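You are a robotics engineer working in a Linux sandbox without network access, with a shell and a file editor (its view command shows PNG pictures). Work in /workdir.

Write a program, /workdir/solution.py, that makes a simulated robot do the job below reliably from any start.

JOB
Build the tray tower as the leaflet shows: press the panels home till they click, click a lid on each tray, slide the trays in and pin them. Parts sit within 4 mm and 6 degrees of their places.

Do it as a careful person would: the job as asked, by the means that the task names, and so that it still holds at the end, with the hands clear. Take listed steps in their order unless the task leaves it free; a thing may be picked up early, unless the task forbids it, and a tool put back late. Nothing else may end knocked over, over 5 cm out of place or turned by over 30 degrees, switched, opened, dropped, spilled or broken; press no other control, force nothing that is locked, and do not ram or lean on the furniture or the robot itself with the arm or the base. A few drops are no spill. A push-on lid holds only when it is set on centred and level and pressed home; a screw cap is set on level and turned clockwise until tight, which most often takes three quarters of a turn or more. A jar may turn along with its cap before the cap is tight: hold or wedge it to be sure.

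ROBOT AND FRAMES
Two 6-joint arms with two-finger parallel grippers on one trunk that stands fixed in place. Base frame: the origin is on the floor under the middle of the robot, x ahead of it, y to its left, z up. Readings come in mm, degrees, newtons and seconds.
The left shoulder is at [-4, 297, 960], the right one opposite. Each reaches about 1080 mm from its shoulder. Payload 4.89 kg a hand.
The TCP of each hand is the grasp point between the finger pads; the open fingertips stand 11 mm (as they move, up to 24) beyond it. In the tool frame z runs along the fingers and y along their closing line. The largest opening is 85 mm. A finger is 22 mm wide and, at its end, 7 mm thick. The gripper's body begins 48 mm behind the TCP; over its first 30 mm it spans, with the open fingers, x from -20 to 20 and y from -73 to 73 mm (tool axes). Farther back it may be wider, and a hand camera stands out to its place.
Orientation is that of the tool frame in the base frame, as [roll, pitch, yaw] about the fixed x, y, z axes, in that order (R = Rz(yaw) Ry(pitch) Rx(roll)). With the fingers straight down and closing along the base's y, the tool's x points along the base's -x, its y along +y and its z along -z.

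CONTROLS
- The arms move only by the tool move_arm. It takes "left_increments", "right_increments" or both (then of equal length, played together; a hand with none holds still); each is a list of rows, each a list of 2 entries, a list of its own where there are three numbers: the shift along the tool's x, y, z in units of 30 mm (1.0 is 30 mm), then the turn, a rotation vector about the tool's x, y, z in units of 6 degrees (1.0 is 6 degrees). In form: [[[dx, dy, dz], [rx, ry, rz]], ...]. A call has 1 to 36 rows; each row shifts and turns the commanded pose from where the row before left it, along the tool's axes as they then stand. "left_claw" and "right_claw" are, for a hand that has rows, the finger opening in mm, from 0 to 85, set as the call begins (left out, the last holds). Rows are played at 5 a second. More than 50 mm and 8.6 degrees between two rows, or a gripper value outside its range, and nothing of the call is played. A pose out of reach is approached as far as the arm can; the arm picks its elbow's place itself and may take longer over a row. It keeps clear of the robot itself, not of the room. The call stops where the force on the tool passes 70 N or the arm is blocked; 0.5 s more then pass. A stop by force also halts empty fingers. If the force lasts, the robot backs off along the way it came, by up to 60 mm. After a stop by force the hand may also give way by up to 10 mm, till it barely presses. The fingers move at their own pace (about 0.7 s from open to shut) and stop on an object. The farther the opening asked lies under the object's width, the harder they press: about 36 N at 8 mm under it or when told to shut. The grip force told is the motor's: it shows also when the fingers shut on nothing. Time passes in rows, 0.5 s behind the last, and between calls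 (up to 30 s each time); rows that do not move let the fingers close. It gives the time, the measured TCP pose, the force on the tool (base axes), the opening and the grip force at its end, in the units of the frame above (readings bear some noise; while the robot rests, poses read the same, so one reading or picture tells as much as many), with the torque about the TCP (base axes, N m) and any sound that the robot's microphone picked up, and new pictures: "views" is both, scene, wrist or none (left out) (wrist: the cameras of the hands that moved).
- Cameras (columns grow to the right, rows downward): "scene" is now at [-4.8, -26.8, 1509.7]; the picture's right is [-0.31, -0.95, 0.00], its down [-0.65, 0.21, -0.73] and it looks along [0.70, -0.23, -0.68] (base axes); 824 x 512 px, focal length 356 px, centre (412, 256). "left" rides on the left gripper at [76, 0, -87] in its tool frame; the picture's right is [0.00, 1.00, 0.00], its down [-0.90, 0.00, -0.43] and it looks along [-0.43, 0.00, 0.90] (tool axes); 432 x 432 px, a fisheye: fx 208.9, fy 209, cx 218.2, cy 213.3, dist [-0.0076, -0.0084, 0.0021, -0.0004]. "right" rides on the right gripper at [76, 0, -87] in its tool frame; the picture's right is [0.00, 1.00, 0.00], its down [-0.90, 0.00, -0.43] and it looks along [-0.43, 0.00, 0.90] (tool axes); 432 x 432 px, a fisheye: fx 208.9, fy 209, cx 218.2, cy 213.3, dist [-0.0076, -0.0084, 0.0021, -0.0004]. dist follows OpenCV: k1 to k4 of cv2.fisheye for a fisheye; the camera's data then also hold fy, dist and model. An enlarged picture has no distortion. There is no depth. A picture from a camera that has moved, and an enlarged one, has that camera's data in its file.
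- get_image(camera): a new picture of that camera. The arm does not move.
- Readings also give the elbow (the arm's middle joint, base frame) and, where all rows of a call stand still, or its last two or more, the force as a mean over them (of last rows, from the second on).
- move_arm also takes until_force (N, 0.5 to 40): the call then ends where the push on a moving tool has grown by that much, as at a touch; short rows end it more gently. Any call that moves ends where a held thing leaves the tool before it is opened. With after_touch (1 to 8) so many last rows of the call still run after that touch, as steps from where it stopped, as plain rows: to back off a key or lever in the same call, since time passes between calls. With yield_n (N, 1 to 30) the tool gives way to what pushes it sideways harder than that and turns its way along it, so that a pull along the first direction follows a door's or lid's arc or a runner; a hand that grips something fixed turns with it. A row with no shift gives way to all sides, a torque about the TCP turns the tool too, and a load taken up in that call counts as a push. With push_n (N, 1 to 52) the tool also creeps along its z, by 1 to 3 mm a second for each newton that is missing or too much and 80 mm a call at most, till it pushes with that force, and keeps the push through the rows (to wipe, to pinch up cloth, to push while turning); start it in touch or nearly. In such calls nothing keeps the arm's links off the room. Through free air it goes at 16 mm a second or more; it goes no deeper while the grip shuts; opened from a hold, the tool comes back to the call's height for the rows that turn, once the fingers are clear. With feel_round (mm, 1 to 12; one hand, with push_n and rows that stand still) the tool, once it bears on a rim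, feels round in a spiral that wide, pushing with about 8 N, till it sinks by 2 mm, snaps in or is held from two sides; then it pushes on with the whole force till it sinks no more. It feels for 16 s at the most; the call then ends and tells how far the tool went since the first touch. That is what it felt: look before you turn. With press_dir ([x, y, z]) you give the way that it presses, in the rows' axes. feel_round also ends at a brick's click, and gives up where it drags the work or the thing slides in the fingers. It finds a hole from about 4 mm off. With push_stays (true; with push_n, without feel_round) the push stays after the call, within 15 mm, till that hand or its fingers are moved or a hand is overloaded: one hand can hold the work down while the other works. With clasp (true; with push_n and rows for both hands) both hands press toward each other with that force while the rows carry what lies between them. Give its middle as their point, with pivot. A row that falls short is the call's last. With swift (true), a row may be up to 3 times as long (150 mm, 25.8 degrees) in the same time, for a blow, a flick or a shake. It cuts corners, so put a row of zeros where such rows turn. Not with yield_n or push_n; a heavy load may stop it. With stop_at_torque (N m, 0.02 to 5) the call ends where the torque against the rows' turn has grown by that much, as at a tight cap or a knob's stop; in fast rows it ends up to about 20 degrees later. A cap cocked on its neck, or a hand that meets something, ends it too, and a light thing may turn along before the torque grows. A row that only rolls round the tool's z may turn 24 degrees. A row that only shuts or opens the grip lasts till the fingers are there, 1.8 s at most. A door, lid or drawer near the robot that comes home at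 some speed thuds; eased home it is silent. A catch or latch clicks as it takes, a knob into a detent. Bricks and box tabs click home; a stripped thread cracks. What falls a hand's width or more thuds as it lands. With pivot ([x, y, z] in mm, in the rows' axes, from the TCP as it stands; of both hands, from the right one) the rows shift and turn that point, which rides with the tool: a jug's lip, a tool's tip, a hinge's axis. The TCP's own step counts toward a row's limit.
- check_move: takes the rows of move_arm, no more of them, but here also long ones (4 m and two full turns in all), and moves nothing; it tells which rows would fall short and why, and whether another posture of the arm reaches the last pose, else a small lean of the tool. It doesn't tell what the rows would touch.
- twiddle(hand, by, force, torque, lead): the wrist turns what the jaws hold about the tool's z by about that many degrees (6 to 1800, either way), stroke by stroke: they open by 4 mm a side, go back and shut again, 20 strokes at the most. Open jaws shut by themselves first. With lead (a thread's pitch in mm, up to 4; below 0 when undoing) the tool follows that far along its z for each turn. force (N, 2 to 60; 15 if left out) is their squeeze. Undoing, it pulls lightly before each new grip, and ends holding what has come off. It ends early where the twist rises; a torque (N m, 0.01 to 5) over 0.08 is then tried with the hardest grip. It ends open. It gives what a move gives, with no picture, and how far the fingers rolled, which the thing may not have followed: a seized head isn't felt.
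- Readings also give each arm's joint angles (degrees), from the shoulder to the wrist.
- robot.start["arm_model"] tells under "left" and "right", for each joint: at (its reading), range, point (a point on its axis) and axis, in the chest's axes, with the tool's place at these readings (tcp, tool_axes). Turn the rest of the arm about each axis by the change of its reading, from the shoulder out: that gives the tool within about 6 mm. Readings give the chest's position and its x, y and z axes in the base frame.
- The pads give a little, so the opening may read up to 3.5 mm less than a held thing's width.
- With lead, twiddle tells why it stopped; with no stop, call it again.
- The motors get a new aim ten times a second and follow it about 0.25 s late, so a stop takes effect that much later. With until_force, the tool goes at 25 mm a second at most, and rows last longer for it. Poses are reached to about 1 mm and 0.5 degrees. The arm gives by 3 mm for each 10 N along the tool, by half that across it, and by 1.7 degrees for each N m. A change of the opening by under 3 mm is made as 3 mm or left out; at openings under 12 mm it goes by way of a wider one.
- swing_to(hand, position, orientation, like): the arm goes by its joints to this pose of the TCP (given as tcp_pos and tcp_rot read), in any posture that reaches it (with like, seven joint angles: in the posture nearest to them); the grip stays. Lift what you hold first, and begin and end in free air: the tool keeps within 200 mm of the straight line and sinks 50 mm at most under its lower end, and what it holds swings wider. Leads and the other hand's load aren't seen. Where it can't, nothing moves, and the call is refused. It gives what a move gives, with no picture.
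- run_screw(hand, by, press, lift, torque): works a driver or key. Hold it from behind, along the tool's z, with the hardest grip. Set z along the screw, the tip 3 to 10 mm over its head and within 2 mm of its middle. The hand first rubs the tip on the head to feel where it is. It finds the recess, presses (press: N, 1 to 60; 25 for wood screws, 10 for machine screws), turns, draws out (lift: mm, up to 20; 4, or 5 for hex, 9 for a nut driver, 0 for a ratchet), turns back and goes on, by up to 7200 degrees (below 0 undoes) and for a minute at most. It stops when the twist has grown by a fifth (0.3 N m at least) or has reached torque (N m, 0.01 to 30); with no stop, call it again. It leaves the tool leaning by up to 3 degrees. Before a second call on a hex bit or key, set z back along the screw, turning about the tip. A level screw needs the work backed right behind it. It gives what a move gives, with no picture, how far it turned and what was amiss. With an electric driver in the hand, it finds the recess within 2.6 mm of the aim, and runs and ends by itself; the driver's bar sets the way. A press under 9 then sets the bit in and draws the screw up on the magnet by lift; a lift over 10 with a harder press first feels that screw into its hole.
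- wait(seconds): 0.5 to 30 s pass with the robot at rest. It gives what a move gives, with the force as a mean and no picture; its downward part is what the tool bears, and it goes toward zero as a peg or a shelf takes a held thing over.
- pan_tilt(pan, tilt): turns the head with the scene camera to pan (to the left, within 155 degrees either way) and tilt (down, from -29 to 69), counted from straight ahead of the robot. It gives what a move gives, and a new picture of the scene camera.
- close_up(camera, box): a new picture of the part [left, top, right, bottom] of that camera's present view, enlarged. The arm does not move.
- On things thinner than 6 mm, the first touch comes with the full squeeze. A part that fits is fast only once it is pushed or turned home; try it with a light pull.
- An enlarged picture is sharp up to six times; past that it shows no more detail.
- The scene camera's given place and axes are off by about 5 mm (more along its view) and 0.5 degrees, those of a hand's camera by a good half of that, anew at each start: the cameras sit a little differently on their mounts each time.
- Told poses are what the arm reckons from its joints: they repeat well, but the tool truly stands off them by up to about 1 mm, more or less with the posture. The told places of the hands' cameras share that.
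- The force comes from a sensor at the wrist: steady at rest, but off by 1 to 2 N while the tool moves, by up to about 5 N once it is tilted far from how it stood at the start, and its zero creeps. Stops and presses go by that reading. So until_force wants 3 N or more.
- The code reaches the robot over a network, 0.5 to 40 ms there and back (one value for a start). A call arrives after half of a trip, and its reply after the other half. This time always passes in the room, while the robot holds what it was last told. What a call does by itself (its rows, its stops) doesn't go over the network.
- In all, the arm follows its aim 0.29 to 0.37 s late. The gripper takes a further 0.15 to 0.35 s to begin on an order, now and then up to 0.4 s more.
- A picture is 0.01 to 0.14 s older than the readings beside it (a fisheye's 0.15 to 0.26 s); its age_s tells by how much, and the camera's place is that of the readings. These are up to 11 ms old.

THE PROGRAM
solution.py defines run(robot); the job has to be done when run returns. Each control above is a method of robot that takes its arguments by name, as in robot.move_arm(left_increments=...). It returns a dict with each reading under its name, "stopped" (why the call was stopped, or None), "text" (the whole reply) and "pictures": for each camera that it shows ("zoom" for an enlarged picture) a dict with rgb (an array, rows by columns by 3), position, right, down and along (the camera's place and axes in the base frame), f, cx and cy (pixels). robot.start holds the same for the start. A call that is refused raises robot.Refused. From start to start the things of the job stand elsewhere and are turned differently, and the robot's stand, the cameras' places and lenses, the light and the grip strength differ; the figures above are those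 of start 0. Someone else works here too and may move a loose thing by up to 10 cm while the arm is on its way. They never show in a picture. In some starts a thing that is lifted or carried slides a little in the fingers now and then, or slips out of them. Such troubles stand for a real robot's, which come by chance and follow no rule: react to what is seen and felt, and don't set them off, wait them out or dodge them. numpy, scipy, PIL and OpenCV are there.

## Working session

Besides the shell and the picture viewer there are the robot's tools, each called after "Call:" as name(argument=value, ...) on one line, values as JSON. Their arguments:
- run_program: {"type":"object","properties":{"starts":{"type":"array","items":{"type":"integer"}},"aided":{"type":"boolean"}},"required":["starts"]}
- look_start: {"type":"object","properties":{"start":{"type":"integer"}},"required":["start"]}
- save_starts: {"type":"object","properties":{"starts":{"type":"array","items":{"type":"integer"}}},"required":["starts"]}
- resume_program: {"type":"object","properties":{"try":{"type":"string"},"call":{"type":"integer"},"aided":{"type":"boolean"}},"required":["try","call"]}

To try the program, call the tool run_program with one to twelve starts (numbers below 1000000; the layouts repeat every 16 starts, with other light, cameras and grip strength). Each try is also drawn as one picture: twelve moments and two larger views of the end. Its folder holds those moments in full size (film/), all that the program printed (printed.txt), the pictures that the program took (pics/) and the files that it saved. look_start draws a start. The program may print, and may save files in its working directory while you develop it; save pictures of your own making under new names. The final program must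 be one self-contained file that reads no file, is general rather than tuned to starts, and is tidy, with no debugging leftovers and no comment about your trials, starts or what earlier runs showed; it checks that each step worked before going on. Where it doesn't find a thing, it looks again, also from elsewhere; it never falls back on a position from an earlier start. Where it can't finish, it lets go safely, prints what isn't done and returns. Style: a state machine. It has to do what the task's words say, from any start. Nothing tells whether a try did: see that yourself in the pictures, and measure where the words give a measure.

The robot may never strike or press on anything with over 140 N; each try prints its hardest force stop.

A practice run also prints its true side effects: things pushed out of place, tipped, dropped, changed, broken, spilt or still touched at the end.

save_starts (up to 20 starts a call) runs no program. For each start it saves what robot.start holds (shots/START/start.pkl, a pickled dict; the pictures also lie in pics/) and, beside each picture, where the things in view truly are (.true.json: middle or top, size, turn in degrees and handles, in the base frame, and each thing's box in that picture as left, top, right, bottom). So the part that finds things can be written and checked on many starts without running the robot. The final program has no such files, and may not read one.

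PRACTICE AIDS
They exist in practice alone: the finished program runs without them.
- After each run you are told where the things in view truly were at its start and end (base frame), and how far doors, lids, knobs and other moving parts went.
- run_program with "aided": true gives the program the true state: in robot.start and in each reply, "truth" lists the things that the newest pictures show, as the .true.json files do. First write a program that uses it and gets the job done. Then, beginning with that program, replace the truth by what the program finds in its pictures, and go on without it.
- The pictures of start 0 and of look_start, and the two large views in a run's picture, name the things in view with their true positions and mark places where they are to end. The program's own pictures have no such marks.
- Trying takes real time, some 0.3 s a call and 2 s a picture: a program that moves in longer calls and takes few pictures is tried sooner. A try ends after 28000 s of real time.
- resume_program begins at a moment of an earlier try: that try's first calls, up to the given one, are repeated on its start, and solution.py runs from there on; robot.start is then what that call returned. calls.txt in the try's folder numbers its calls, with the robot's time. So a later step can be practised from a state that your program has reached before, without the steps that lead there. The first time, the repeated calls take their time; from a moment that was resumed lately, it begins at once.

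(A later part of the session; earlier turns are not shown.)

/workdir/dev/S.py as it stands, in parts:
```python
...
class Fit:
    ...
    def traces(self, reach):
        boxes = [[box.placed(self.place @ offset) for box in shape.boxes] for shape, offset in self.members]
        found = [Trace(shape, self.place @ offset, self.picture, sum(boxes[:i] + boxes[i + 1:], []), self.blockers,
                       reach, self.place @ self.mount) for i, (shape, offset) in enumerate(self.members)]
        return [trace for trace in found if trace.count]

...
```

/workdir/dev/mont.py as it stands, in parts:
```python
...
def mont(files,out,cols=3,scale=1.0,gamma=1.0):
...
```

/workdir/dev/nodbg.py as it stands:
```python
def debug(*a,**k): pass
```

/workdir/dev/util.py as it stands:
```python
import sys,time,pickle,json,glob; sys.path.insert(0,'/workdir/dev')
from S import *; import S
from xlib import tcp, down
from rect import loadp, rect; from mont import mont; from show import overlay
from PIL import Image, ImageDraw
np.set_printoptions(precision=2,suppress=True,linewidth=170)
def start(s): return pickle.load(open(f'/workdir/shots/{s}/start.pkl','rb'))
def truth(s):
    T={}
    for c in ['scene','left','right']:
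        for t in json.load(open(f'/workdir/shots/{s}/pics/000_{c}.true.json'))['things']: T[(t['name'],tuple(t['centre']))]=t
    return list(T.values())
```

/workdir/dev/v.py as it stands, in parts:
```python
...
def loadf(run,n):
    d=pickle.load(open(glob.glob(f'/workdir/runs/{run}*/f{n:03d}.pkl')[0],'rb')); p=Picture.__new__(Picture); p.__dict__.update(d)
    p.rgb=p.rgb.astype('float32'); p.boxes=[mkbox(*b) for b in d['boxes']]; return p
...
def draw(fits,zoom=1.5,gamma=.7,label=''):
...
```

```bash
cd /workdir; cat src/c_vision.py src/e_survey.py
```

```text
# ---------------------------------------------------------------- pictures and edge fitting

class Picture:
    """One picture with its camera, and the boxes and balls of the robot that block its view."""

    def __init__(self, data, correction=EYE, boxes=(), balls=None):
        self.rgb = np.asarray(data["rgb"], np.float32)
        axes = np.array([data["right"], data["down"], data["along"]], float).T
        self.told = pose(Rotation.from_matrix(axes).as_matrix(), data["position"])
        self.frame = self.told @ correction
        self.focal = np.array([data["f"], data.get("fy", data["f"])])
        self.middle = np.array([data["cx"], data["cy"]]) - 0.5
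        self.bend = data["dist"] if data.get("model") == "fisheye" else None
        self.boxes = list(boxes)
        self.balls = np.zeros((0, 4)) if balls is None else balls

    @property
    def eye(self):
        return self.frame[:3, 3]

    def project(self, points):
        local = (np.asarray(points, float) - self.eye) @ self.frame[:3, :3]
        if self.bend is None:
            return self.middle + self.focal * local[..., :2] / np.maximum(local[..., 2:], 1e-3)
        off = np.maximum(np.hypot(local[..., 0], local[..., 1]), 1e-9)
        angle = np.arctan2(off, local[..., 2])
        angle = angle * (1 + sum(k * angle ** (2 * i + 2) for i, k in enumerate(self.bend)))
        return self.middle + self.focal * local[..., :2] * (angle / off)[..., None]

    def inside(self, pixels, border=2):
        size = np.array(self.rgb.shape[1::-1])
        within = np.all((pixels >= border) & (pixels <= size - 1 - border), axis=-1)
        if self.bend is not None:
            within &= np.linalg.norm(pixels - self.middle, axis=-1) < 1.1 * self.focal[0]
        return within

    def hidden(self, points, boxes=()):
        covered = Boxes(itertools.chain(self.boxes, boxes)).crossed(points, self.eye)
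        ways = unit(points - self.eye)
        for ball in self.balls:
            to_ball = ball[:3] - self.eye
            along = ways @ to_ball
            covered |= (along > 0) & (to_ball @ to_ball - along ** 2 < ball[3] ** 2)
        return covered

    def sample(self, pixels):
        pixels = np.clip(pixels, -10, 5000).astype(np.float32)
        return cv2.remap(self.rgb, pixels[..., 0], pixels[..., 1], cv2.INTER_LINEAR, borderMode=cv2.BORDER_REPLICATE)

    def scale(self, point):
        """Pixels per mm at a point."""
        across = unit(np.cross(point - self.eye, self.frame[:3, 1]))
        return np.linalg.norm(self.project(point + across) - self.project(point))


class Trace:
    """How strong an edge the picture shows across each visible edge point of a placed shape.

    joined are the boxes of the shapes that move with it; blockers are all others.
    """

    def __init__(self, shape, place, picture, joined, blockers, reach, frame):
        points = apply(place, shape.points)
        to_eye = unit(picture.eye - points)
        tangents, face_a, face_b = (ways @ place[:3, :3].T for ways in (shape.tangents, shape.face_a, shape.face_b))
        across = unit(np.cross(tangents, to_eye))
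        bulge = shape.bulge[:, None]
        points = points + bulge * across
        face_a = np.where(bulge != 0, unit(bulge * across + to_eye), face_a)
        face_b = np.where(bulge != 0, unit(bulge * across - to_eye), face_b)
        sees_a, sees_b = dot(face_a, to_eye) > 0, dot(face_b, to_eye) > 0
        pixels = picture.project(points)
        across *= np.sign(dot(across, face_a + face_b))[:, None]
        own = Boxes(box.placed(place) for box in shape.boxes)
        beside = points + 0.8 * across
        outline = (sees_a ^ sees_b) & ~own.crossed(beside - 300 * to_eye, beside + 300 * to_eye)
        keep = np.where(shape.outline_only, outline, sees_a | sees_b) & picture.inside(pixels, 4)
        keep &= ~own.crossed(points + 0.05 * across + 3 * to_eye, picture.eye)
        keep[keep] = ~picture.hidden((points + 0.5 * to_eye)[keep], joined + blockers)
        self.outline = outline[keep]
        self.silhouette = self.outline & ~Boxes(joined).crossed(beside[keep], (beside - 300 * to_eye)[keep])
        self.reach, self.count = reach, int(keep.sum())
        if not self.count:
            return
        points, pixels = points[keep], pixels[keep]
        along = unit(picture.project(points + tangents[keep]) - pixels)
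        normal = along[:, ::-1] * (1, -1)
        normal *= -np.sign(dot(picture.project(points + across[keep]) - pixels, normal))[:, None]
        self.pixels, self.normal = pixels, normal
        self.slopes = np.stack([dot(picture.project(apply(frame @ from_twist(0.01 * step) @ inv(frame), points))
                                    - pixels, normal) / 0.01 for step in np.eye(6)], axis=1)
        steps = np.arange(-reach - 2, reach + 3)
        line = pixels[:, None] + steps[None, :, None] * normal[:, None]
        colours = sum(picture.sample(line + side * along[:, None]) for side in (-1.5, -0.5, 0.5, 1.5)) / 4
        self.change = colours[:, 2:] - colours[:, :-2]
        logs = np.log(colours + 10)
        log_change = logs[:, 2:] - logs[:, :-2]
        tinted = (log_change @ shape.tints[keep].transpose(0, 2, 1)).max(axis=-1)
        self.strength = np.where(self.outline[:, None], np.maximum(tinted, 0), np.abs(log_change.mean(axis=-1)))

    def votes(self, twists, slack):
        """The mean edge strength that each of the small moves would meet."""
        strength = np.minimum(self.strength / 0.35, 1).astype(np.float32)
        strength = cv2.GaussianBlur(cv2.dilate(strength, np.ones((1, 2 * slack + 1))), (0, 1), 0.5 * slack + 0.5)
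        rows = np.arange(self.count)[::max(1, self.count // 150)]
        offsets = np.rint(twists @ self.slopes[rows].T).astype(int) + self.reach + 1
        return strength[rows, np.clip(offsets, 0, strength.shape[1] - 1)].mean(axis=1)

    def offsets(self):
        """For each point, the pixels to its edge and how clear that edge is."""
        inner = self.strength[:, 1:-1]
        peaks = (inner >= self.strength[:, :-2]) & (inner >= self.strength[:, 2:])
        steps = np.arange(-self.reach, self.reach + 1)
        best = np.argmax(inner * peaks / (1 + (steps / (0.7 * self.reach)) ** 2), axis=1)
        rows = np.arange(self.count)
        clear = inner[rows, best] * peaks[rows, best]
        near = self.change[rows[:, None], best[:, None] + np.arange(3)]
        before, middle, after = dot(near, unit(near[:, 1])[:, None]).T
        fine = np.clip(0.5 * (after - before) / np.maximum(2 * middle - before - after, 1e-3), -1, 1)
        return steps[best] + fine, np.clip((clear - 0.04) / 0.1, 0, 1)


class Fit:
    """Moves a shape, or several joined ones, until its edges lie on those in a picture.

    The moves are shifts along and turns about the axes of frame. play gives for each of the six how far it
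    may be off; the whole play is searched first. quality is the share of the silhouette that is then found,
    agreement the share of all edges, and spread tells how exact each of the six values is.
    """

    def __init__(self, members, place, picture, play, blockers=(), frame=None):
        self.members, self.place, self.picture, self.blockers = members, place, picture, list(blockers)
        self.play = np.array(play, float)
        self.mount = EYE if frame is None else inv(place) @ frame
        self.grain = max(1.0, picture.scale(place[:3, 3]) / 2.5)   # pixels within which a shape is true
        self.quality, self.agreement, self.count, self.silhouette = 0.0, 0.0, 0, 0
        self.spread = np.full(6, np.inf)
        for share in (1, 0.25):
            if self.search(share * self.play) < 3 * self.grain:
                break
        self.refine()

    def traces(self, reach):
        boxes = [[box.placed(self.place @ offset) for box in shape.boxes] for shape, offset in self.members]
        found = [Trace(shape, self.place @ offset, self.picture, sum(boxes[:i] + boxes[i + 1:], []), self.blockers,
                       reach, self.place @ self.mount) for i, (shape, offset) in enumerate(self.members)]
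        return [trace for trace in found if trace.count]

    def move(self, twist):
        self.place = self.place @ self.mount @ from_twist(twist) @ inv(self.mount)

    def search(self, play):
        """Takes the best of a grid of moves. Returns the grid's step in pixels."""
        traces = self.traces(1)
        if not traces:
            return 0.0
        sweep = np.percentile(np.abs(np.vstack([trace.slopes for trace in traces])), 90, axis=0) * play
        wide = np.argsort(-sweep)[:3]
        step = max(1.5, sweep[wide].max() / 10)
        ticks = [np.linspace(-1, 1, 2 * int(sweep[i] / step) + 1) * play[i]
                 if i in wide and sweep[i] > step else [0.0] for i in range(6)]
        twists = np.stack(np.meshgrid(*ticks), axis=-1).reshape(-1, 6)
        traces = self.traces(int(min(120, 1.5 * sweep[wide].max() + 4)))
        votes = sum(trace.count * trace.votes(twists, int(step / 2)) for trace in traces)
        votes *= 1 - 0.03 * np.sum((twists / play) ** 2, axis=1)
        self.move(twists[np.argmax(votes)])
        return step

    def refine(self):
        start = self.place
        for reach in (5, 3, 2, 2):
            traces = self.traces(round(reach * self.grain))
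            self.count = sum(trace.count for trace in traces)
            if self.count < 8:
                return
            offsets, clear = np.hstack([trace.offsets() for trace in traces])
            offsets, slopes = offsets / self.grain, np.vstack([trace.slopes for trace in traces]) / self.grain
            moved = to_twist(inv(start @ self.mount) @ self.place @ self.mount)
            twist = np.zeros(6)
            for width in (1.0, 0.5, 0.3, 0.25, 0.25):
                weights = clear / (1 + ((offsets - slopes @ twist) / (width * reach)) ** 2) ** 2
                normal = slopes.T @ (slopes * weights[:, None]) + np.diag(self.play ** -2)
                twist = np.linalg.solve(normal, slopes.T @ (weights * offsets) - moved / self.play ** 2)
            self.move(twist)
        good = (np.abs(offsets - slopes @ twist) < 1.2) & (clear > 0.5)
        silhouette = np.hstack([trace.silhouette for trace in traces])
        self.silhouette = int(silhouette.sum())
        self.quality = good[silhouette].sum() / max(self.silhouette, 1)
        self.agreement = good.mean()
        self.spread = np.sqrt(np.diag(np.linalg.inv(normal)))


# ---------------------------------------------------------------- finding things

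COLOURS = {  # against the table, as logs: red over green, blue over green, brightness; the play in hue and in brightness
    "white": (-0.13, 0.13, 0.65, 0.14, 0.38), "wood": (-0.03, -0.08, 0.36, 0.08, 0.25),
    "grey": (-0.17, 0.20, -0.15, 0.12, 0.40), "black": (-0.10, 0.11, -1.10, 0.30, 0.55),
    "steel": (-0.13, 0.13, 0.10, 0.14, 0.70), "teal": (-0.88, 0.13, -0.50, 0.35, 0.80),
    "purple": (0.30, 0.80, -0.20, 0.38, 0.80), "green": (-1.03, -0.42, -0.40, 0.38, 0.80),
    "yellow": (0.06, -1.20, 0.00, 0.70, 0.80), "red": (1.18, 0.24, -0.60, 0.60, 0.80),
    "blue": (-0.58, 0.87, -0.30, 0.45, 0.80), "brown": (0.00, 0.00, -0.10, 0.09, 0.35),
}


def levelled(place):
    return flat(place[0, 3], place[1, 3], TABLE_HEIGHT, heading(place))


def grounded(place, eye):
    """The pose moved along the line of sight until it stands on the table."""
    way = place[:3, 3] - eye
    return levelled(shift(*(way * (TABLE_HEIGHT - place[2, 3]) / way[2])) @ place)


class Plan:
    """A picture redrawn as a level plane seen from above: rows run along the frame's x, columns along its y."""

    def __init__(self, picture, frame, xs, ys, step, blockers=()):
        self.frame, self.step = frame @ shift(xs[0], ys[0]), step
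        grid = np.stack(np.meshgrid(np.arange(0, xs[1] - xs[0], step), np.arange(0, ys[1] - ys[0], step), [0.0],
                                    indexing="ij"), axis=-1)[:, :, 0]
        points = apply(self.frame, grid)
        pixels = picture.project(points)
        self.logs = np.log(picture.sample(pixels) + 10)
        hidden = picture.hidden(points[::3, ::3], blockers).repeat(3, 0).repeat(3, 1)[:len(grid), :grid.shape[1]]
        self.seen = picture.inside(pixels) & ~hidden

    def place(self, row, column, yaw):
        return self.frame @ flat(row * self.step, column * self.step, 0, yaw)


def find_table(pictures, facing):
    """The table's frame: origin at its front corner by the wall, x to the back, y to the left."""
    step = 5.0
    depth, width = (int(size / step) for size in TABLE_SIZE)
    plans = [Plan(picture, flat(0, 0, TABLE_HEIGHT, facing), (-400, 1900), (-1150, 1150), step) for picture in pictures]
    middle = (plans[0].seen.shape[1] / 2, plans[0].seen.shape[0] / 2)

    def attempt(yaw):
        warp = cv2.getRotationMatrix2D(middle, -yaw, 1)
        sides = []
        for axis, length in ((0, width), (1, depth)):
            clear = 0
            for plan in plans:
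                logs = cv2.warpAffine(plan.logs, warp, plan.seen.shape[::-1])
                seen = cv2.warpAffine(plan.seen.astype(np.float32), warp, plan.seen.shape[::-1]) > 0.99
                change = np.roll(logs, -1, axis) - np.roll(logs, 1, axis)
                change = np.clip(change, -0.25, 0.25) * (np.roll(seen, -1, axis) & np.roll(seen, 1, axis))[..., None]
                mean = cv2.blur(change, (length, 1) if axis == 0 else (1, length), anchor=(0, 0), borderType=cv2.BORDER_CONSTANT)
                clear = clear + np.stack([mean.mean(axis=-1), 2 * (mean[..., 2] - mean[..., 0])])
            sides.append(np.sqrt(np.abs(clear)) * np.sign(clear))
        across, along = sides
        score = (across[0, :-depth, :-width] + np.abs(across[0, depth:, :-width]) / 2
                 - along[0, :-depth, :-width] + along[1, :-depth, width:])
        row, column = np.unravel_index(np.argmax(score), score.shape)
        x, y = cv2.invertAffineTransform(warp) @ (column, row, 1)
        return score[row, column], yaw, plans[0].place(y, x, yaw)

    _, rough, _ = max((attempt(yaw) for yaw in np.arange(-44, 45, 2.0)), key=lambda found: found[0])
    score, _, frame = max((attempt(rough + yaw) for yaw in np.arange(-1, 1.1, 0.5)), key=lambda found: found[0])
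    return frame, score


class Finder:
    """Looks all over the table in one picture: first for a part's colours, then for its edges."""

    STEP = 4.0

    def __init__(self, picture, table, blockers):
        self.picture, self.table, self.blockers = picture, table, blockers
        self.plans = {}
        plan = self.plan(0)
        front = slice(0, len(plan.seen) * 3 // 5)
        bare = plan.logs[front][plan.seen[front]]
        self.ground = np.median(bare, axis=0) if len(bare) else np.zeros(3)

    def plan(self, height):
        if height not in self.plans:
            self.plans[height] = Plan(self.picture, self.table @ shift(z=height), (0, TABLE_SIZE[0]),
                                      (0, TABLE_SIZE[1]), self.STEP, self.blockers)
        return self.plans[height]

    def likeness(self, colour, height):
        """How much each spot at a height looks like the colour, and whether it is in view."""
        plan = self.plan(height)
        red, green, blue = np.moveaxis(plan.logs - self.ground, -1, 0)
        reddish, bluish, bright, hue_play, bright_play = COLOURS[colour]
        off = (((red - green - reddish) ** 2 + (blue - green - bluish) ** 2) / hue_play ** 2
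               + ((red + green + blue) / 3 - bright) ** 2 / bright_play ** 2)
        return np.dstack([plan.seen / (1 + off ** 3), plan.seen]).astype(np.float32)

    def sections(self, members):
        """Level cuts through the coloured boxes, as masks round the origin, by colour and height."""
        cuts = []
        for shape, offset in members:
            for box, colour in shape.coloured:
                corners = box.placed(offset).wire(1000)
                low, high = corners.min(axis=0), corners.max(axis=0)
                if np.prod(high[:2] - low[:2]) > 100 and min(box.half) > 0.9:
                    shares = (0.5,) if high[2] - low[2] < 60 else (0.3, 0.8)
                    cuts += [(4 * round((low[2] + share * (high[2] - low[2])) / 4), colour, low[:2], high[:2])
                             for share in shares]
        half = int(max(np.linalg.norm(np.maximum(-low, high)) for _, _, low, high in cuts) / self.STEP) + 6
        ticks = self.STEP * np.arange(-half, half + 1)
        masks = {}
        for height, colour, low, high in sorted(cuts, key=lambda cut: cut[0]):
            rows, columns = (np.clip(np.minimum(ticks - low[i], high[i] - ticks) / self.STEP + 0.5, 0, 1) for i in (0, 1))
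            mask = np.outer(rows, columns).astype(np.float32)
            for key in masks:
                if key[0] != colour:
                    masks[key] *= 1 - mask
            masks[colour, height] = np.maximum(masks.get((colour, height), 0), mask)
        return masks

    def guesses(self, members, count, swing):
        """The poses at which the colours fit best, each with its score."""
        masks = self.sections(members)
        areas = {key: mask.sum() for key, mask in masks.items()}
        main = max(areas, key=areas.get)
        whole = np.maximum.reduce(list(masks.values()))
        ring = cv2.dilate(whole, np.ones((9, 9))) - cv2.dilate(whole, np.ones((5, 5)))
        weights = {key: np.sqrt(area) for key, area in areas.items() if area > 3}
        terms = [(self.likeness(*key), masks[key], weight / sum(weights.values())) for key, weight in weights.items()]
        terms.append((self.likeness(*main), ring, -0.7))
        yaws = np.arange(-swing, swing, 10 if len(whole) < 80 else 5)
        scores = np.zeros((len(yaws),) + self.plan(0).seen.shape, np.float32)
        for score, yaw in zip(scores, yaws):
            warp = cv2.getRotationMatrix2D(((len(whole) - 1) / 2,) * 2, float(yaw), 1)
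            for likeness, mask, weight in terms:
                sums = cv2.filter2D(likeness, -1, cv2.warpAffine(mask / mask.sum(), warp, mask.shape),
                                    borderType=cv2.BORDER_CONSTANT)
                score += weight * sums[..., 0] / np.maximum(sums[..., 1], 0.7)
        for _ in range(count):
            index, row, column = np.unravel_index(np.argmax(scores), scores.shape)
            yield scores[index, row, column], self.plan(0).place(row, column, yaws[index])
            scores[np.abs(wrap(yaws - yaws[index])) < 35, max(row - 7, 0):row + 8, max(column - 7, 0):column + 9] = -1

    def find(self, members, last=None, count=4, swing=180):
        """The pose at which the shapes stand on the table, or None. last is where they stood before."""
        length = np.ptp(members[0][0].wire, axis=0)
        tries = [(score, place, (14, max(14, length[1] / 10), 4, 0.3, 0.3, 9))
                 for score, place in self.guesses(members, count, swing) if score > 0.3]
        if last is not None and len(members) > 2:
            tries += [(0.3, shift(x, y) @ last @ turn("z", yaw), (26, 26, 3, 0.3, 0.3, 14))
                      for x, y, yaw in itertools.product(range(-90, 91, 45), range(-90, 91, 45), (0, 25, -25))]
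        best, best_mark = None, 0.0
        for score, place, play in tries:
            if Boxes(self.blockers).clearance(place[None, None, :3, 3])[0] < 10:
                continue
            fit = Fit(members, place, self.picture, play, self.blockers)
            mark = fit.quality + fit.agreement + score
            if fit.quality > 0.65 and fit.agreement > 0.5 and fit.silhouette > 30 and mark > best_mark:
                best, best_mark = grounded(fit.place, self.picture.eye), mark
        return best
```

```bash
cd /workdir; cut -c1-220 runs/014_start34/printed.txt; echo; cut -c1-220 runs/014_start32/printed.txt; cat dev/v.py dev/dbg.py; cd dev; python3 v.py 014_start34 7 014_start32 7
```

```text
   -- SURVEY 0.00 
   table 1.26 1.00 
   table 1.49 0.99 
   find rack (array([782.6 ,  85.76]), np.float64(-74.90993954428862)) 
   find block (array([575.63, 131.24]), np.float64(161.15769331123)) 
   find green (array([ 621.12, -409.36]), np.float64(-89.20322581308402)) 
   find yellow (array([ 562.06, -175.09]), np.float64(68.0508380945218)) 
   find red (array([ 629.7 , -496.96]), np.float64(-90.42228191908532)) 
   find blue (array([ 603.76, -331.97]), np.float64(-84.03617868564605)) 
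   find leaflet (array([954.76, -65.67]), np.float64(-1.9696647656000612)) 
   find base (array([ 773.08, -139.25]), np.float64(-82.76632035996494)) 
   find top (array([637.83,  29.95]), np.float64(93.54210443577135)) 
   find lid 1 (array([ 875.86, -389.13]), np.float64(108.32704987509345)) 
   find lid 2 (array([ 756.07, -414.35]), np.float64(-171.24062393764905)) 
   find lid 3 (array([ 823.31, -288.33]), np.float64(74.50295702068541)) 
   find lid 4 (array([ 886.81, -497.42]), np.float64(-179.06036335342569)) 
   -- SEARCH 13.30 
   cal 0 15 1.00 348 #1.0
   cal 0 42 1.00 387 #2.0
   cal 80 28 1.00 403 #3.0
   cal -80 28 1.00 403 #4.0
   cal 40 20 1.00 403 #5.0
   calibrated right [-0.95  2.25 -0.4   0.14 -0.09 -0.19  0.29  1.87 -0.34  0.1 ] 1.32 
   locate rack [ 8.6   0.25 -0.04 -0.88] 0.95 0.86 296 [0.12 0.15 0.09] #6.0
   locate block [-2.26  3.89 -0.   -0.78] 0.98 0.99 83 [0.52 0.38 0.78] #6.1
   locate yellow [ 0.  0.  0. -0.] 0.00 0.00 0 [inf inf inf] #6.2
   locate blue [ 0. -0.  0.  0.] 0.00 0.00 0 [inf inf inf] #6.3
   locate leaflet [ -1.45 -10.77   1.85  -0.82] 0.99 0.99 85 [0.7  0.64 0.21] #6.4
   locate base [-0.39  1.04 -2.1  -0.13] 1.00 1.00 188 [0.25 0.18 0.17] #6.5
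   locate top [-6.29 -0.07  0.34 -0.81] 1.00 1.00 128 [0.14 0.19 0.28] #6.6
   locate lid 3 [-11.26  -0.    -0.37  -1.23] 1.00 1.00 53 [1.14 1.39 1.21] #6.7
   locate table [-11.02  -4.6   -0.01  -0.73] 0.98 0.98 102 [1.75 1.7  0.11] #6.8
   locate green [13.3  -5.04 -0.35 -2.27] 0.79 0.82 131 [0.41 0.39 0.4 ] #7.0
   locate yellow [-5.32 -1.5  -0.12 -3.13] 0.64 0.71 108 [1.07 0.64 0.61] #7.1
   locate red [12.9  -5.75 -0.23  0.04] 0.80 0.82 131 [0.3  0.38 0.33] #7.2
   locate blue [12.69 -5.05  0.19 -2.58] 0.78 0.81 129 [0.6  0.28 0.46] #7.3
   locate leaflet [ 0.78 -0.22 -1.52  1.01] 1.00 1.00 9 [1.64 0.82 0.58] #7.4
   locate base [ 1.1  -0.07  2.49  0.29] 0.60 0.84 134 [0.86 0.54 0.35] #7.5
   locate lid 1 [-14.46   5.24  -0.46  -0.72] 1.00 1.00 96 [0.27 1.09 0.63] #7.6
   locate lid 2 [ 4.57 13.78 -0.47 -0.68] 1.00 1.00 96 [0.56 0.31 0.58] #7.7
   locate lid 3 [-1.14 -2.9  -0.02  0.09] 1.00 1.00 71 [0.9  0.81 0.89] #7.8
   locate lid 4 [ 0.76 16.82 -0.5  -0.38] 1.00 1.00 96 [1.08 0.4  0.81] #7.9
   locate table [-0.61 -7.25  0.09 -0.05] 0.90 0.90 137 [0.7  0.72 0.08] #7.10
   find base None 
   -- PLAN 49.80 
Traceback (most recent call last):
  File "solution.py", line 2024, in run
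    Builder(robot).run()
    ~~~~~~~~~~~~~~~~~~^^
  File "solution.py", line 1693, in run
    state = getattr(self, state.name.lower())()
  File "solution.py", line 1849, in plan
    move = self.planner.next_move(self.step())
  File "solution.py", line 1493, in next_move
    return next((move for least in (4, 0) for move in self.options(things, seats, least) if move), None)
  File "solution.py", line 1493, in <genexpr>
    return next((move for least in (4, 0) for move in self.options(things, seats, least) if move), None)
                                                      ~~~~~~~~~~~~^^^^^^^^^^^^^^^^^^^^^^
  File "solution.py", line 1461, in options
    yield self.direct(things, seats, least, steepest=30 if least else 90)
          ~~~~~~~~~~~^^^^^^^^^^^^^^^^^^^^^^^^^^^^^^^^^^^^^^^^^^^^^^^^^^^^
  File "solution.py", line 1387, in direct
    margin = min(self.known_seat_margin(hand, thing, grasp, seat), AMPLE)
                 ~~~~~~~~~~~~~~~~~~~~~~^^^^^^^^^^^^^^^^^^^^^^^^^^
  File "solution.py", line 1362, in known_seat_margin
    self.seat_margins[key] = self.seat_margin(hand, thing, grasp, seat)
                             ~~~~~~~~~~~~~~~~^^^^^^^^^^^^^^^^^^^^^^^^^^
  File "solution.py", line 1350, in seat_margin
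    margin = self.room.margin(hand, [seat.place(off) @ grasp.tool for off in stops], grasp.width,
                                     ~~~~~~~~~~^^^^^
  File "solution.py", line 1300, in place
    return self.frame @ shift(*off) @ self.offset
           ~~~~~~~~~~~^~~~~~~~~~~~~
ValueError: matmul: Input operand 0 does not have enough dimensions (has 0, gufunc core with signature (n?,k),(k,m?)->(n?,m?) requires 1)

   -- SURVEY 0.00 
   table 1.31 0.97 
   table 1.47 0.96 
   find rack (array([845.52,  53.41]), np.float64(-84.97640121861387)) 
   find block (array([681.86,  87.83]), np.float64(7.6787732377262)) 
   find green (array([ 732.95, -469.81]), np.float64(-80.92864035687954)) 
   find yellow (array([ 706.29, -313.55]), np.float64(-89.12189092787682)) 
   find red (array([ 687.58, -574.98]), np.float64(95.95506974400732)) 
   find blue (array([ 730.75, -385.72]), np.float64(-87.61357753880807)) 
   find leaflet (array([ 990.34, -206.57]), np.float64(-6.67911627454473)) 
   find base (array([ 730.13, -199.89]), np.float64(90.56414766782665)) 
   find top (array([698.98, -72.04]), np.float64(76.33550575034295)) 
   find lid 1 (array([ 888.1 , -307.97]), np.float64(66.16432834500878)) 
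   find lid 2 (array([ 991.25, -539.05]), np.float64(177.86308087659907)) 
   find lid 3 (array([ 905.15, -510.96]), np.float64(162.58153211582297)) 
   find lid 4 (array([ 882.41, -184.15]), np.float64(-96.64761524394781)) 
   -- SEARCH 22.00 
   cal 0 15 1.00 347 #1.0
   cal 0 42 0.99 387 #2.0
   cal 80 28 1.00 403 #3.0
   cal -80 28 1.00 403 #4.0
   cal 40 20 0.85 403 #5.0
   calibrated right [ 0.29 -2.2  -1.23 -0.    0.21  0.03 -1.57  2.65  0.46  0.13] 2.87 
   locate rack [2.88 7.39 0.41 0.02] 0.92 0.85 310 [0.12 0.17 0.1 ] #6.0
   locate block [ 4.75 -2.43  0.68  0.01] 0.99 0.99 99 [0.21 0.49 0.68] #6.1
   locate yellow [0. 0. 0. 0.] 0.00 0.00 0 [inf inf inf] #6.2
   locate blue [ 0.  0.  0. -0.] 0.00 0.00 0 [inf inf inf] #6.3
   locate leaflet [10.22 -2.07  0.03  0.49] 0.92 0.92 59 [1.51 0.84 0.24] #6.4
   locate base [-0.53 -1.14 -1.01 -0.05] 1.00 1.00 111 [0.46 0.34 0.22] #6.5
   locate top [-1.45 -6.84  1.91  0.05] 1.00 1.00 121 [0.16 0.18 0.27] #6.6
   locate lid 1 [ -1.23 -14.4   -0.73   0.04] 1.00 1.00 96 [0.89 1.24 0.85] #6.7
   locate lid 4 [ 3.81 12.07 -0.83  0.2 ] 1.00 1.00 96 [0.63 0.79 0.63] #6.8
   locate table [ 0.09 -2.41  0.01 -0.02] 0.97 0.97 99 [1.82 1.53 0.1 ] #6.9
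   locate green [ 6.45  5.51 -0.47  0.48] 0.85 0.86 131 [0.28 0.34 0.33] #7.0
   locate yellow [2.36 4.35 0.06 0.71] 0.47 0.53 128 [1.18 0.43 0.96] #7.1
   locate red [-7.84 -7.08 -0.23 -0.72] 0.96 0.97 131 [0.37 0.34 0.42] #7.2
   locate blue [ 3.36  5.76 -0.61  1.27] 0.86 0.88 130 [0.61 0.27 0.49] #7.3
   locate leaflet [-2.52  1.35  0.19 -0.02] 1.00 1.00 21 [1.26 0.77 0.28] #7.4
   locate base [ 0.44  1.55  1.94 -0.16] 0.70 0.86 165 [0.79 0.24 0.31] #7.5
   locate top [ 1.05  1.89 -1.27  0.2 ] 0.70 0.79 125 [1.73 0.56 0.76] #7.6
   locate lid 1 [1.86 2.71 0.44 0.33] 1.00 1.00 59 [1.25 0.53 1.27] #7.7
   locate lid 2 [-14.79   6.87  -0.17   0.35] 1.00 1.00 96 [1.15 0.36 0.82] #7.8
   locate lid 3 [-14.19   3.78  -0.22   0.55] 1.00 1.00 96 [0.73 0.4  0.65] #7.9
   locate lid 4 [-3.49 -1.51  0.48  0.32] 1.00 1.00 96 [1.53 0.71 1.15] #7.10
   locate table [ 0.28 -5.48 -0.02  0.14] 0.88 0.88 147 [0.93 0.68 0.08] #7.11
   find yellow None 
Traceback (most recent call last):
  File "solution.py", line 2024, in run
    Builder(robot).run()
    ~~~~~~~~~~~~~~~~~~^^
  File "solution.py", line 1693, in run
    state = getattr(self, state.name.lower())()
  File "solution.py", line 1834, in search
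    look_over(thing.place[:3, 3])
              ~~~~~~~~~~~^^^^^^^
TypeError: 'NoneType' object is not subscriptable
"""v.py RUN n n n : overlays of the fits saved by dbg.py"""
from util import *
def mkbox(f,h): return Box(*[(-x,x) for x in h],f)
def loadf(run,n):
    d=pickle.load(open(glob.glob(f'/workdir/runs/{run}*/f{n:03d}.pkl')[0],'rb')); p=Picture.__new__(Picture); p.__dict__.update(d)
    p.rgb=p.rgb.astype('float32'); p.boxes=[mkbox(*b) for b in d['boxes']]; return p
def asfit(p,k):
    g=p.fits[k]; f=Fit.__new__(Fit); f.members=[(SHAPES[n],o) for n,o in g['members']]; f.place=g['place']; f.picture=p; f.grain=max(1,p.scale(f.place[:3,3])/2.5)
    f.blockers=[mkbox(*b) for b in g['blockers']]; f.mount=g['mount']; f.play=g['play']; f.prior=g['prior']; return f
def refit(p,k,play=None,prior=None,**o):
    f=asfit(p,k); P=f.prior if prior is None else prior
    return Fit(f.members,P,p,f.play if play is None else play,f.blockers,frame=P@f.mount,**o)
def draw(fits,zoom=1.5,gamma=.7,label=''):
    pic=fits[0].picture; im=(255*(pic.rgb/255)**gamma).astype('uint8'); im=cv2.resize(im,None,fx=zoom,fy=zoom,interpolation=cv2.INTER_CUBIC)
    for f in fits:
        for t in f.traces(round(2*f.grain)):
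            o,c=t.offsets(); o=o/f.grain
            for p,a,b,ol in zip(t.pixels,o,c,t.silhouette):
                col=((0,255,0) if ol else (0,200,255)) if abs(a)<1.2 and b>.5 else (255,0,0); q=(p+.5)*zoom-.5
                cv2.circle(im,(int(q[0]*16),int(q[1]*16)),18,col,-1,cv2.LINE_AA,4)
    cv2.putText(im,label,(4,16),0,.55,(255,255,0),1); return Image.fromarray(im)
import os; RE=os.environ.get("RE")
if __name__=="__main__":
    ims=[]; run=sys.argv[1]
    for a in sys.argv[2:]:
        if '_' in a: run=a; continue
        p=loadf(run,int(a)); ims.append(draw([(refit if RE else asfit)(p,k) for k in range(len(p.fits))],1.25,label=run+' '+a))
    mont(ims,'/workdir/m0.png',3 if len(ims)!=4 else 2)


import pickle, time as _t
np.set_printoptions(precision=2, suppress=True, linewidth=220)
_n = [0]
def debug(*a, fit=None):
    tag = ''
    if fit is not None:
        pic = fit.picture
        if not hasattr(pic, 'tag'):
            _n[0] += 1; pic.tag = _n[0]; pic.fits = []
        pic.fits.append(dict(name=a[:2], place=fit.place, members=[(next(k for k, v in SHAPES.items() if v is s), o) for s, o in fit.members],
                             blockers=[(b.frame, b.half) for b in fit.blockers], play=fit.play, mount=fit.mount, prior=getattr(fit, 'prior', None)))
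        d = {k: v for k, v in pic.__dict__.items() if k != 'boxes'}
        d['rgb'] = pic.rgb.astype('uint8'); d['boxes'] = [(b.frame, b.half) for b in pic.boxes]
        pickle.dump(d, open(f'f{pic.tag:03d}.pkl', 'wb')); tag = f'#{pic.tag}.{len(pic.fits)-1}'
    print('  ', *[f'{x:.2f}' if isinstance(x, (float, np.floating)) else x for x in a], tag, flush=True)
_fi = Fit.__init__
def _init(self, members, place, *a, **k):
    self.prior = place; _fi(self, members, place, *a, **k)
Fit.__init__ = _init
_call = Link.call
def _c(self, control, **k):
    r = _call(self, control, **k)
    ex = [l for l in r['text'].split('\n') if l.startswith('heard')]
    if ex or (r.get('stopped') and 'until_force' not in k): print('     *', control, r.get('stopped'), ex)
    return r
Link.call = _c
```

View /workdir/m0.png

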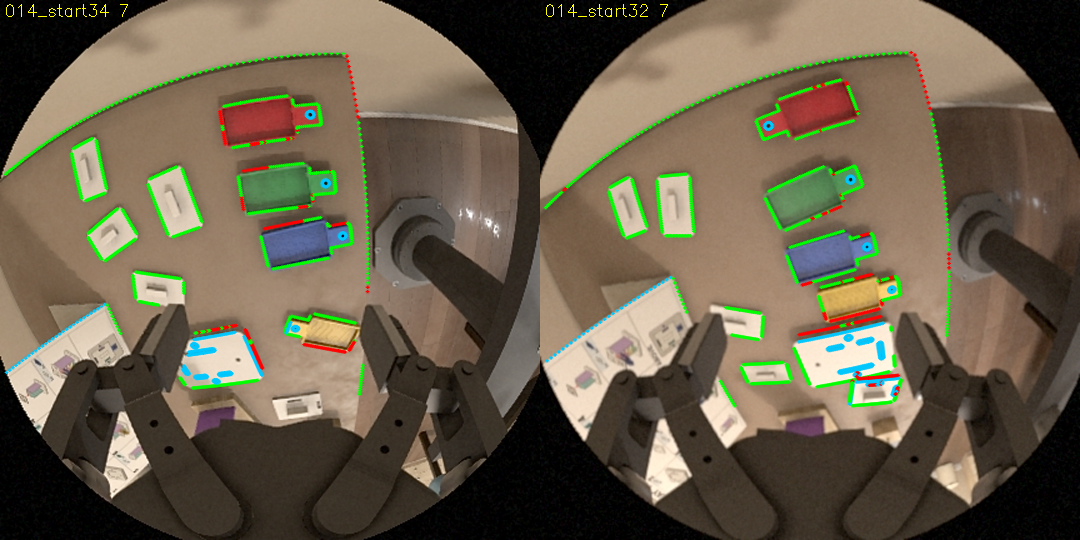

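```bash
cd /workdir/dev; cat > z.py <<'E'
"""z.py RUN n k [RUN] n k ...: zoomed raw + overlay of single fits"""
from v import *
ims=[]; a=sys.argv[1:]; 
while a:
    if '_' in a[0]: run=a.pop(0)
    n,k=map(int,a.pop(0).split('.')); p=loadf(run,n); f=(refit if RE else asfit)(p,k)
    px=np.vstack([t.pixels for t in f.traces(2)]); c=(px.min(0)+px.max(0))/2; h=np.ptp(px,axis=0).max()/2+12
    z=180/h; box=tuple(int(v) for v in np.r_[c-h,c+h]*z)
    ims.append(draw([f],z,label='').crop(box).resize((360,360)))
    raw=cv2.resize((255*(p.rgb/255)**.7).astype('uint8'),None,fx=z,fy=z,interpolation=cv2.INTER_CUBIC); ims.append(Image.fromarray(raw).crop(box).resize((360,360)))
mont(ims,'/workdir/m0.png',4)
E
python3 z.py 014_start34 7.1 7.5 014_start32 7.1 7.5; cd ..; cat src/b_parts.py
```

```text
# ---------------------------------------------------------------- the parts

UP = AXES[2]
TINTS = {  # weights on log RGB that tell a part from what lies round it; the stronger of them counts
    "white": [(0.0, 0.3, 0.7)], "wood": [(0.5, 0.6, -0.1)], "black": [(-0.4, -0.3, -0.3)],
    "grey": [(-2.0, 0.0, 2.0), (-0.2, -0.2, -0.2)], "steel": [(0.0, 0.3, 0.7), (-0.4, -0.3, -0.3)],
    "teal": [(-1.0, 0.7, 0.3)], "purple": [(0.3, -1.2, 0.9)], "green": [(-0.8, 1.1, -0.3)],
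    "yellow": [(0.5, 0.5, -1.0)], "red": [(1.0, -0.7, -0.3)], "blue": [(-0.8, 0.0, 0.8)],
    "brown": [(2.0, 0.0, -2.0), (-0.4, -0.3, -0.3)],
}


class Shape:
    """A part's solid boxes, and points on those of its edges that show in pictures."""

    def __init__(self):
        self.boxes = []
        self.coloured = []
        self.rows = []

    def solid(self, box, tint=None):
        self.boxes.append(box)
        if tint:
            self.coloured.append((box, tint))

    def point(self, place, tangent, face_a, face_b, tint, outline_only=False, bulge=0.0):
        self.rows.append(np.r_[place, unit(tangent), face_a, face_b, TINTS[tint][0], TINTS[tint][-1],
                               outline_only, bulge])

    def edge(self, start, end, face_a, face_b, tint, outline_only=False, bulge=0.0, spacing=2.5):
        start, end = np.array(start, float), np.array(end, float)
        count = max(2, int(np.linalg.norm(end - start) / spacing))
        for share in (np.arange(count) + 0.5) / count:
            self.point(start + share * (end - start), end - start, face_a, face_b, tint, outline_only, bulge)

    def rectangle(self, xs, ys, z, tint, trim=0.7, face=UP, sense=1, **options):
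        """The rim of a level face; sense -1 makes it the rim of a hole."""
        for side in (0, 1):
            out = (2 * side - 1) * sense
            self.edge((xs[side], ys[0] + trim, z), (xs[side], ys[1] - trim, z), face, (out, 0, 0), tint, **options)
            self.edge((xs[0] + trim, ys[side], z), (xs[1] - trim, ys[side], z), face, (0, out, 0), tint, **options)

    def block(self, xs, ys, zs, tint, radius=0.0, outline_only=False):
        """A solid box whose upright corners may be rounded."""
        self.solid(Box(xs, ys, zs), tint)
        self.rectangle(xs, ys, zs[1], tint, radius + 0.7, outline_only=outline_only)
        if tint != "wood":   # shaded wood looks like the table
            self.rectangle(xs, ys, zs[0], tint, radius + 0.7, face=-UP, outline_only=True)
        if not radius:
            for i, j in itertools.product((0, 1), repeat=2):
                self.edge((xs[i], ys[j], zs[0] + 0.7), (xs[i], ys[j], zs[1] - 0.7),
                          (2 * i - 1, 0, 0), (0, 2 * j - 1, 0), tint, outline_only)

    def circle(self, centre, radius, tint, face=UP, sense=1, painted=False, count=16, **options):
        for angle in np.linspace(0, 2 * np.pi, count, endpoint=False):
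            out = np.array([np.cos(angle), np.sin(angle), 0])
            side = 0.01 * out - face if painted else sense * out
            self.point(np.array(centre) + radius * out, np.cross(UP, out), face, side, tint, **options)

    def rod(self, radius, zs, tint, spacing):
        """An upright cylinder. Its outline lies wherever its side turns away from the camera."""
        self.solid(Box(around(0, 0.7 * radius), around(0, 0.7 * radius), zs), tint)
        for bulge in (radius, -radius):
            self.edge((0, 0, zs[0] + 2), (0, 0, zs[1] - 2), UP, UP, tint, bulge=bulge, spacing=spacing)

    def done(self):
        table = np.array(self.rows)
        self.points, self.tangents, self.face_a, self.face_b = np.split(table[:, :12], 4, axis=1)
        self.tints = table[:, 12:18].reshape(-1, 2, 3)
        self.outline_only, self.bulge = table[:, 18] > 0, table[:, 19]
        self.wire = np.vstack([box.wire(max(12, box.half.max() / 10)) for box in self.boxes])
        return self


def around(middle, half):
    return middle - half, middle + half


BASE_HEIGHT = 18.0
PANEL_HEIGHT = 132.0     # between the shoulders
FOOT_TAB = 11.5
HEAD_TAB = 7.5
PANEL_X = 31.0
PIN_Y = -52.0
TRAY_HOLE_Y = -62.5
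TRAY_HEIGHT = 14.0
LID_LIP = 3.8
LID_PLATE = 6.0
LID_HEIGHT = 14.5
TOP_PLATE = 8.0
TOP_HEIGHT = 28.0
RAILS = (4.0, 36.0, 68.0, 100.0)   # their upper faces, over the base
PIN_LENGTH = 140.0
PIN_HEAD = 16.0
TABLE_HEIGHT = 740.0
TABLE_SIZE = (790.0, 833.0)   # front to back, wall to left edge


def base_shape():
    """Origin under its middle; the trays enter from -y, the purple side stands at +x."""
    shape = Shape()
    shape.block((-60, 60), (-80, 80), (0, BASE_HEIGHT), "white", radius=10)
    for xs, ys in ((around(0, 20.4), around(58.5, 3.4)), (around(PANEL_X, 3.4), around(10, 30.4)),
                   (around(-PANEL_X, 3.4), around(-15, 12.4)), (around(-PANEL_X, 3.4), around(35, 12.4))):
        shape.rectangle(xs, ys, BASE_HEIGHT - 0.8, "white", sense=-1)
    shape.circle((47, 10, BASE_HEIGHT), 5, "purple", painted=True)
    shape.circle((-47, 10, BASE_HEIGHT), 5, "teal", painted=True)
    return shape.done()


def panel_shape(half_width, tint, tabs, rail_side=0):
    """Origin in the middle of the lower shoulder; x runs through the panel."""
    shape = Shape()
    shape.block((-3, 3), (-half_width, half_width), (0, PANEL_HEIGHT), tint)
    shape.solid(Box((-3, 3), (-15, 15), (PANEL_HEIGHT, PANEL_HEIGHT + HEAD_TAB)))
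    for ys in tabs:
        shape.solid(Box((-3, 3), ys, (-FOOT_TAB, 0)))
    for rail in RAILS if rail_side else ():
        shape.block(sorted((3 * rail_side, 8 * rail_side)), (4 - half_width, half_width), (rail - 4, rail), tint,
                    outline_only=True)
    return shape.done()


def top_shape():
    """Origin on its underside, midway between the side slots."""
    shape = Shape()
    shape.block((-41.7, 41.7), (-44.8, 53.8), (0, TOP_PLATE), "white", radius=4)
    for xs, ys in ((around(0, 15.4), around(48.5, 3.4)), (around(PANEL_X, 3.4), around(0, 15.4)),
                   (around(-PANEL_X, 3.4), around(0, 15.4))):
        shape.rectangle(xs, ys, TOP_PLATE, "white", sense=-1)
    shape.solid(Box((-7, 7), (-22, 22), (TOP_PLATE, TOP_HEIGHT)))
    return shape.done()


def tray_shape(tint):
    """Origin under the middle of its body; the handle points to -y."""
    shape = Shape()
    shape.block((-27, 27), (-44, 44), (0, TRAY_HEIGHT), tint, radius=4, outline_only=True)
    shape.block((-13, 13), (-74, -44), (0, TRAY_HEIGHT), tint, outline_only=True)
    shape.edge((-12, -74, TRAY_HEIGHT), (12, -74, TRAY_HEIGHT), UP, (0, -1, 0), tint)
    shape.circle((0, TRAY_HOLE_Y, TRAY_HEIGHT - 1.5), 4.5, tint, sense=-1)
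    return shape.done()


def lid_shape():
    """Origin under its middle."""
    shape = Shape()
    shape.block((-27, 27), (-44, 44), (LID_LIP, LID_PLATE), "white", radius=4, outline_only=True)
    shape.solid(Box((-24, 24), (-41, 41), (0, LID_LIP)))
    shape.solid(Box((-6, 6), (-18, 18), (LID_PLATE, LID_HEIGHT)))
    return shape.done()


def rack_shape():
    shape = Shape()
    shape.block((-110, 110), (-55, 55), (0, 18), "wood", radius=6)
    return shape.done()


def pin_block_shape():
    shape = Shape()
    shape.block((-30, 30), (-30, 30), (0, 45), "wood", radius=5)
    return shape.done()


def pin_shape():
    """Origin at its tip."""
    shape = Shape()
    shape.rod(3, (0, PIN_LENGTH - PIN_HEAD), "steel", spacing=5)
    shape.rod(9, (PIN_LENGTH - PIN_HEAD, PIN_LENGTH), "black", spacing=1.5)
    shape.circle((0, 0, 0.5), 2.5, "steel", face=-UP, count=32, outline_only=True)
    shape.circle((0, 0, PIN_LENGTH - PIN_HEAD), 9, "black", face=-UP, count=24, outline_only=True)
    shape.circle((0, 0, PIN_LENGTH - 1), 8.5, "black", count=24, outline_only=True)
    return shape.done()


def leaflet_shape():
    """Origin in the middle of its foot; it leans back toward +x."""
    shape = Shape()
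    board = turn("y", -60.5)
    shape.solid(Box((0, 301), (-210, 210), (-6, 0), board))
    shape.coloured += [(Box((4, 40), (-210, 210), (0, 2)), "white"), (Box((-30, -4), (-210, 210), (0, 2)), "brown"),
                       (Box((-4, 24), (-290, -226), (0, 2)), "brown")]
    shape.solid(Box((0, 160), (-210, 210), (0, 4)))
    corners = apply(board, [(0, -210, 0), (301, -210, 0), (301, 210, 0), (0, 210, 0)])
    for start, end in zip(corners, np.roll(corners, -1, axis=0)):
        out = unit(np.cross(end - start, board[:3, 2]))
        shape.edge(start, end, board[:3, 2], 0.01 * out - board[:3, 2], "white", spacing=8)
    return shape.done()


def table_shape():
    """Origin on its top, at the front corner by the wall; x runs to the back, y to the left."""
    shape = Shape()
    depth, width = TABLE_SIZE
    shape.solid(Box((0, depth), (0, width), (-25, -1)))
    shape.edge((0, 0, 0), (depth, 0, 0), UP, (0, -0.01, -1), "brown", spacing=8)
    shape.edge((0, width, 0), (depth, width, 0), UP, (0, 0.01, -1), "brown", spacing=8)
    shape.edge((0, 0, 0), (0, width, 0), UP, (-0.01, 0, -1), "white", spacing=8)
    return shape.done()


TRAYS = ("green", "yellow", "red", "blue")   # from the bottom up, as in the leaflet
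PANELS = ("back", "purple", "teal")
SHAPES = {
    "base": base_shape(), "top": top_shape(), "lid": lid_shape(), "rack": rack_shape(),
    "block": pin_block_shape(), "pin": pin_shape(), "leaflet": leaflet_shape(), "table": table_shape(),
    "back": panel_shape(34, "grey", [(-20, 20)]),
    "purple": panel_shape(45, "purple", [(-30, 30)], rail_side=-1),
    "teal": panel_shape(45, "teal", [(-37, -13), (13, 37)], rail_side=1),
    **{colour: tray_shape(colour) for colour in TRAYS},
}
IN_HOLDER = {"back": flat(0, 0, 18, 90), "purple": shift(85, 0, 18), "teal": shift(-85, 0, 18), "pin": shift(z=5)}
ON_TRAY = shift(z=TRAY_HEIGHT - LID_LIP)
IN_TOWER = {
    "back": flat(0, 58.5, BASE_HEIGHT, 90),
    "purple": flat(PANEL_X, 10, BASE_HEIGHT, 0),
    "teal": flat(-PANEL_X, 10, BASE_HEIGHT, 0),
    "top": shift(0, 10, BASE_HEIGHT + PANEL_HEIGHT),
    "pin": shift(0, PIN_Y, BASE_HEIGHT + RAILS[-1] + TRAY_HEIGHT + PIN_HEAD - PIN_LENGTH),
    **{colour: shift(0, PIN_Y - TRAY_HOLE_Y, BASE_HEIGHT + rail) for colour, rail in zip(TRAYS, RAILS)},
}
```

View /workdir/m0.png

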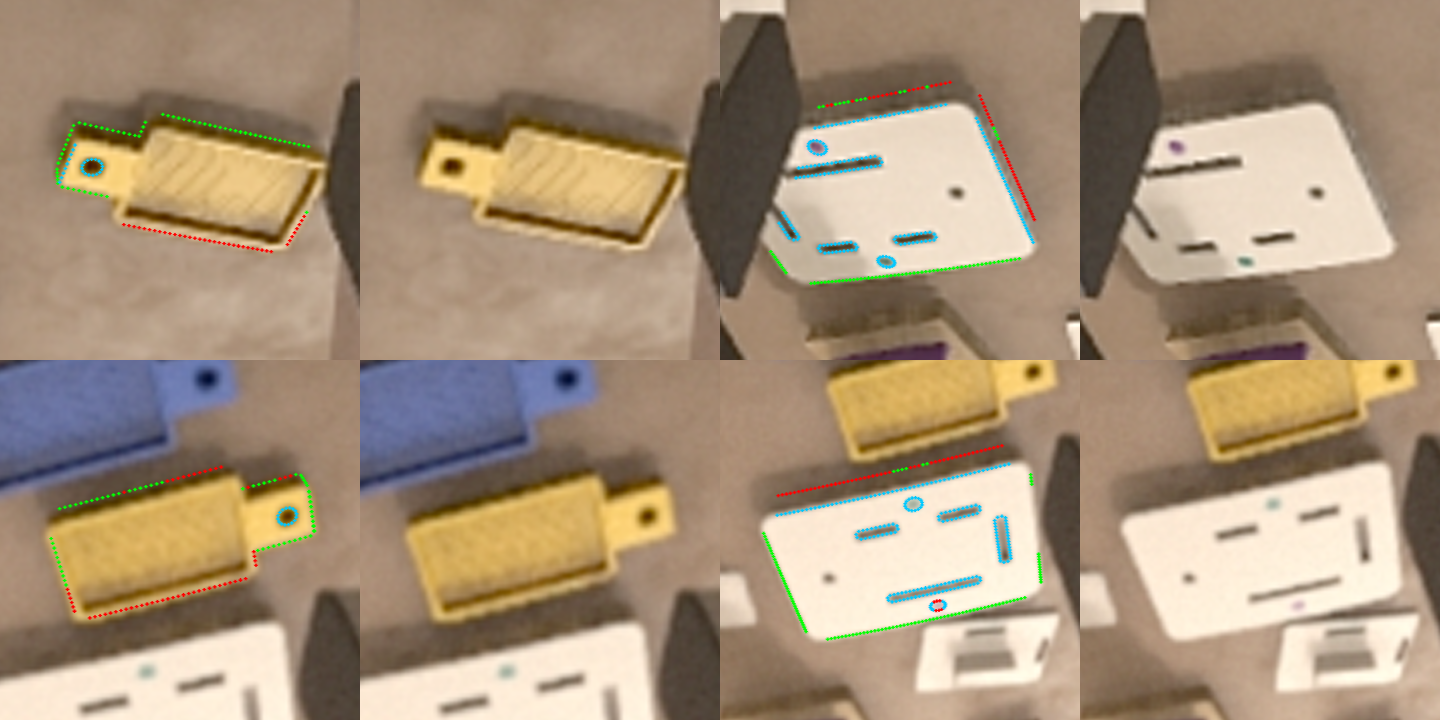

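```bash
cd /workdir; cat dev/t1.py dev/util.py build.sh; ls runs/013_start34/*.pkl | wc -l; cat src/a_geometry.py | head -30
```

```text
from v import *
run=sys.argv[1]
for n in map(int,sys.argv[2:]):
    p=loadf(run,n)
    for k in range(len(p.fits)):
        g=asfit(p,k); t=time.time(); f=refit(p,k)
        print(n,k,p.fits[k]['name'],'chg',to_twist(inv(g.place@g.mount)@f.place@g.mount).round(1),'q %.2f a %.2f'%(f.quality,f.agreement),f.count,f.silhouette,f.spread.round(2),'%.2fs'%(time.time()-t))
import sys,time,pickle,json,glob; sys.path.insert(0,'/workdir/dev')
from S import *; import S
from xlib import tcp, down
from rect import loadp, rect; from mont import mont; from show import overlay
from PIL import Image, ImageDraw
np.set_printoptions(precision=2,suppress=True,linewidth=170)
def start(s): return pickle.load(open(f'/workdir/shots/{s}/start.pkl','rb'))
def truth(s):
    T={}
    for c in ['scene','left','right']:
        for t in json.load(open(f'/workdir/shots/{s}/pics/000_{c}.true.json'))['things']: T[(t['name'],tuple(t['centre']))]=t
    return list(T.values())
#!/bin/bash
# build.sh [extra files]: concatenates src/*.py (+ extras) into solution.py
cd /workdir; cat src/*.py "$@" > solution.py; cat src/*.py dev/nodbg.py > dev/S.py
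63
"""Builds the tray tower: back, sides, top, four lidded trays and the locking pin.

Lengths are in mm, angles in degrees, forces in N. A pose is a 4 x 4 matrix.
"""
import copy
import itertools
from collections import Counter, namedtuple
from contextlib import contextmanager, suppress
from enum import Enum, auto
from functools import lru_cache

import cv2
import numpy as np
from scipy.optimize import least_squares
from scipy.spatial.distance import cdist
from scipy.spatial.transform import Rotation

# ---------------------------------------------------------------- geometry

EYE = np.eye(4)
AXES = np.eye(3)


def pose(rotation=AXES, position=(0, 0, 0)):
    matrix = np.eye(4)
    matrix[:3, :3] = rotation
    matrix[:3, 3] = position
    return matrix
```

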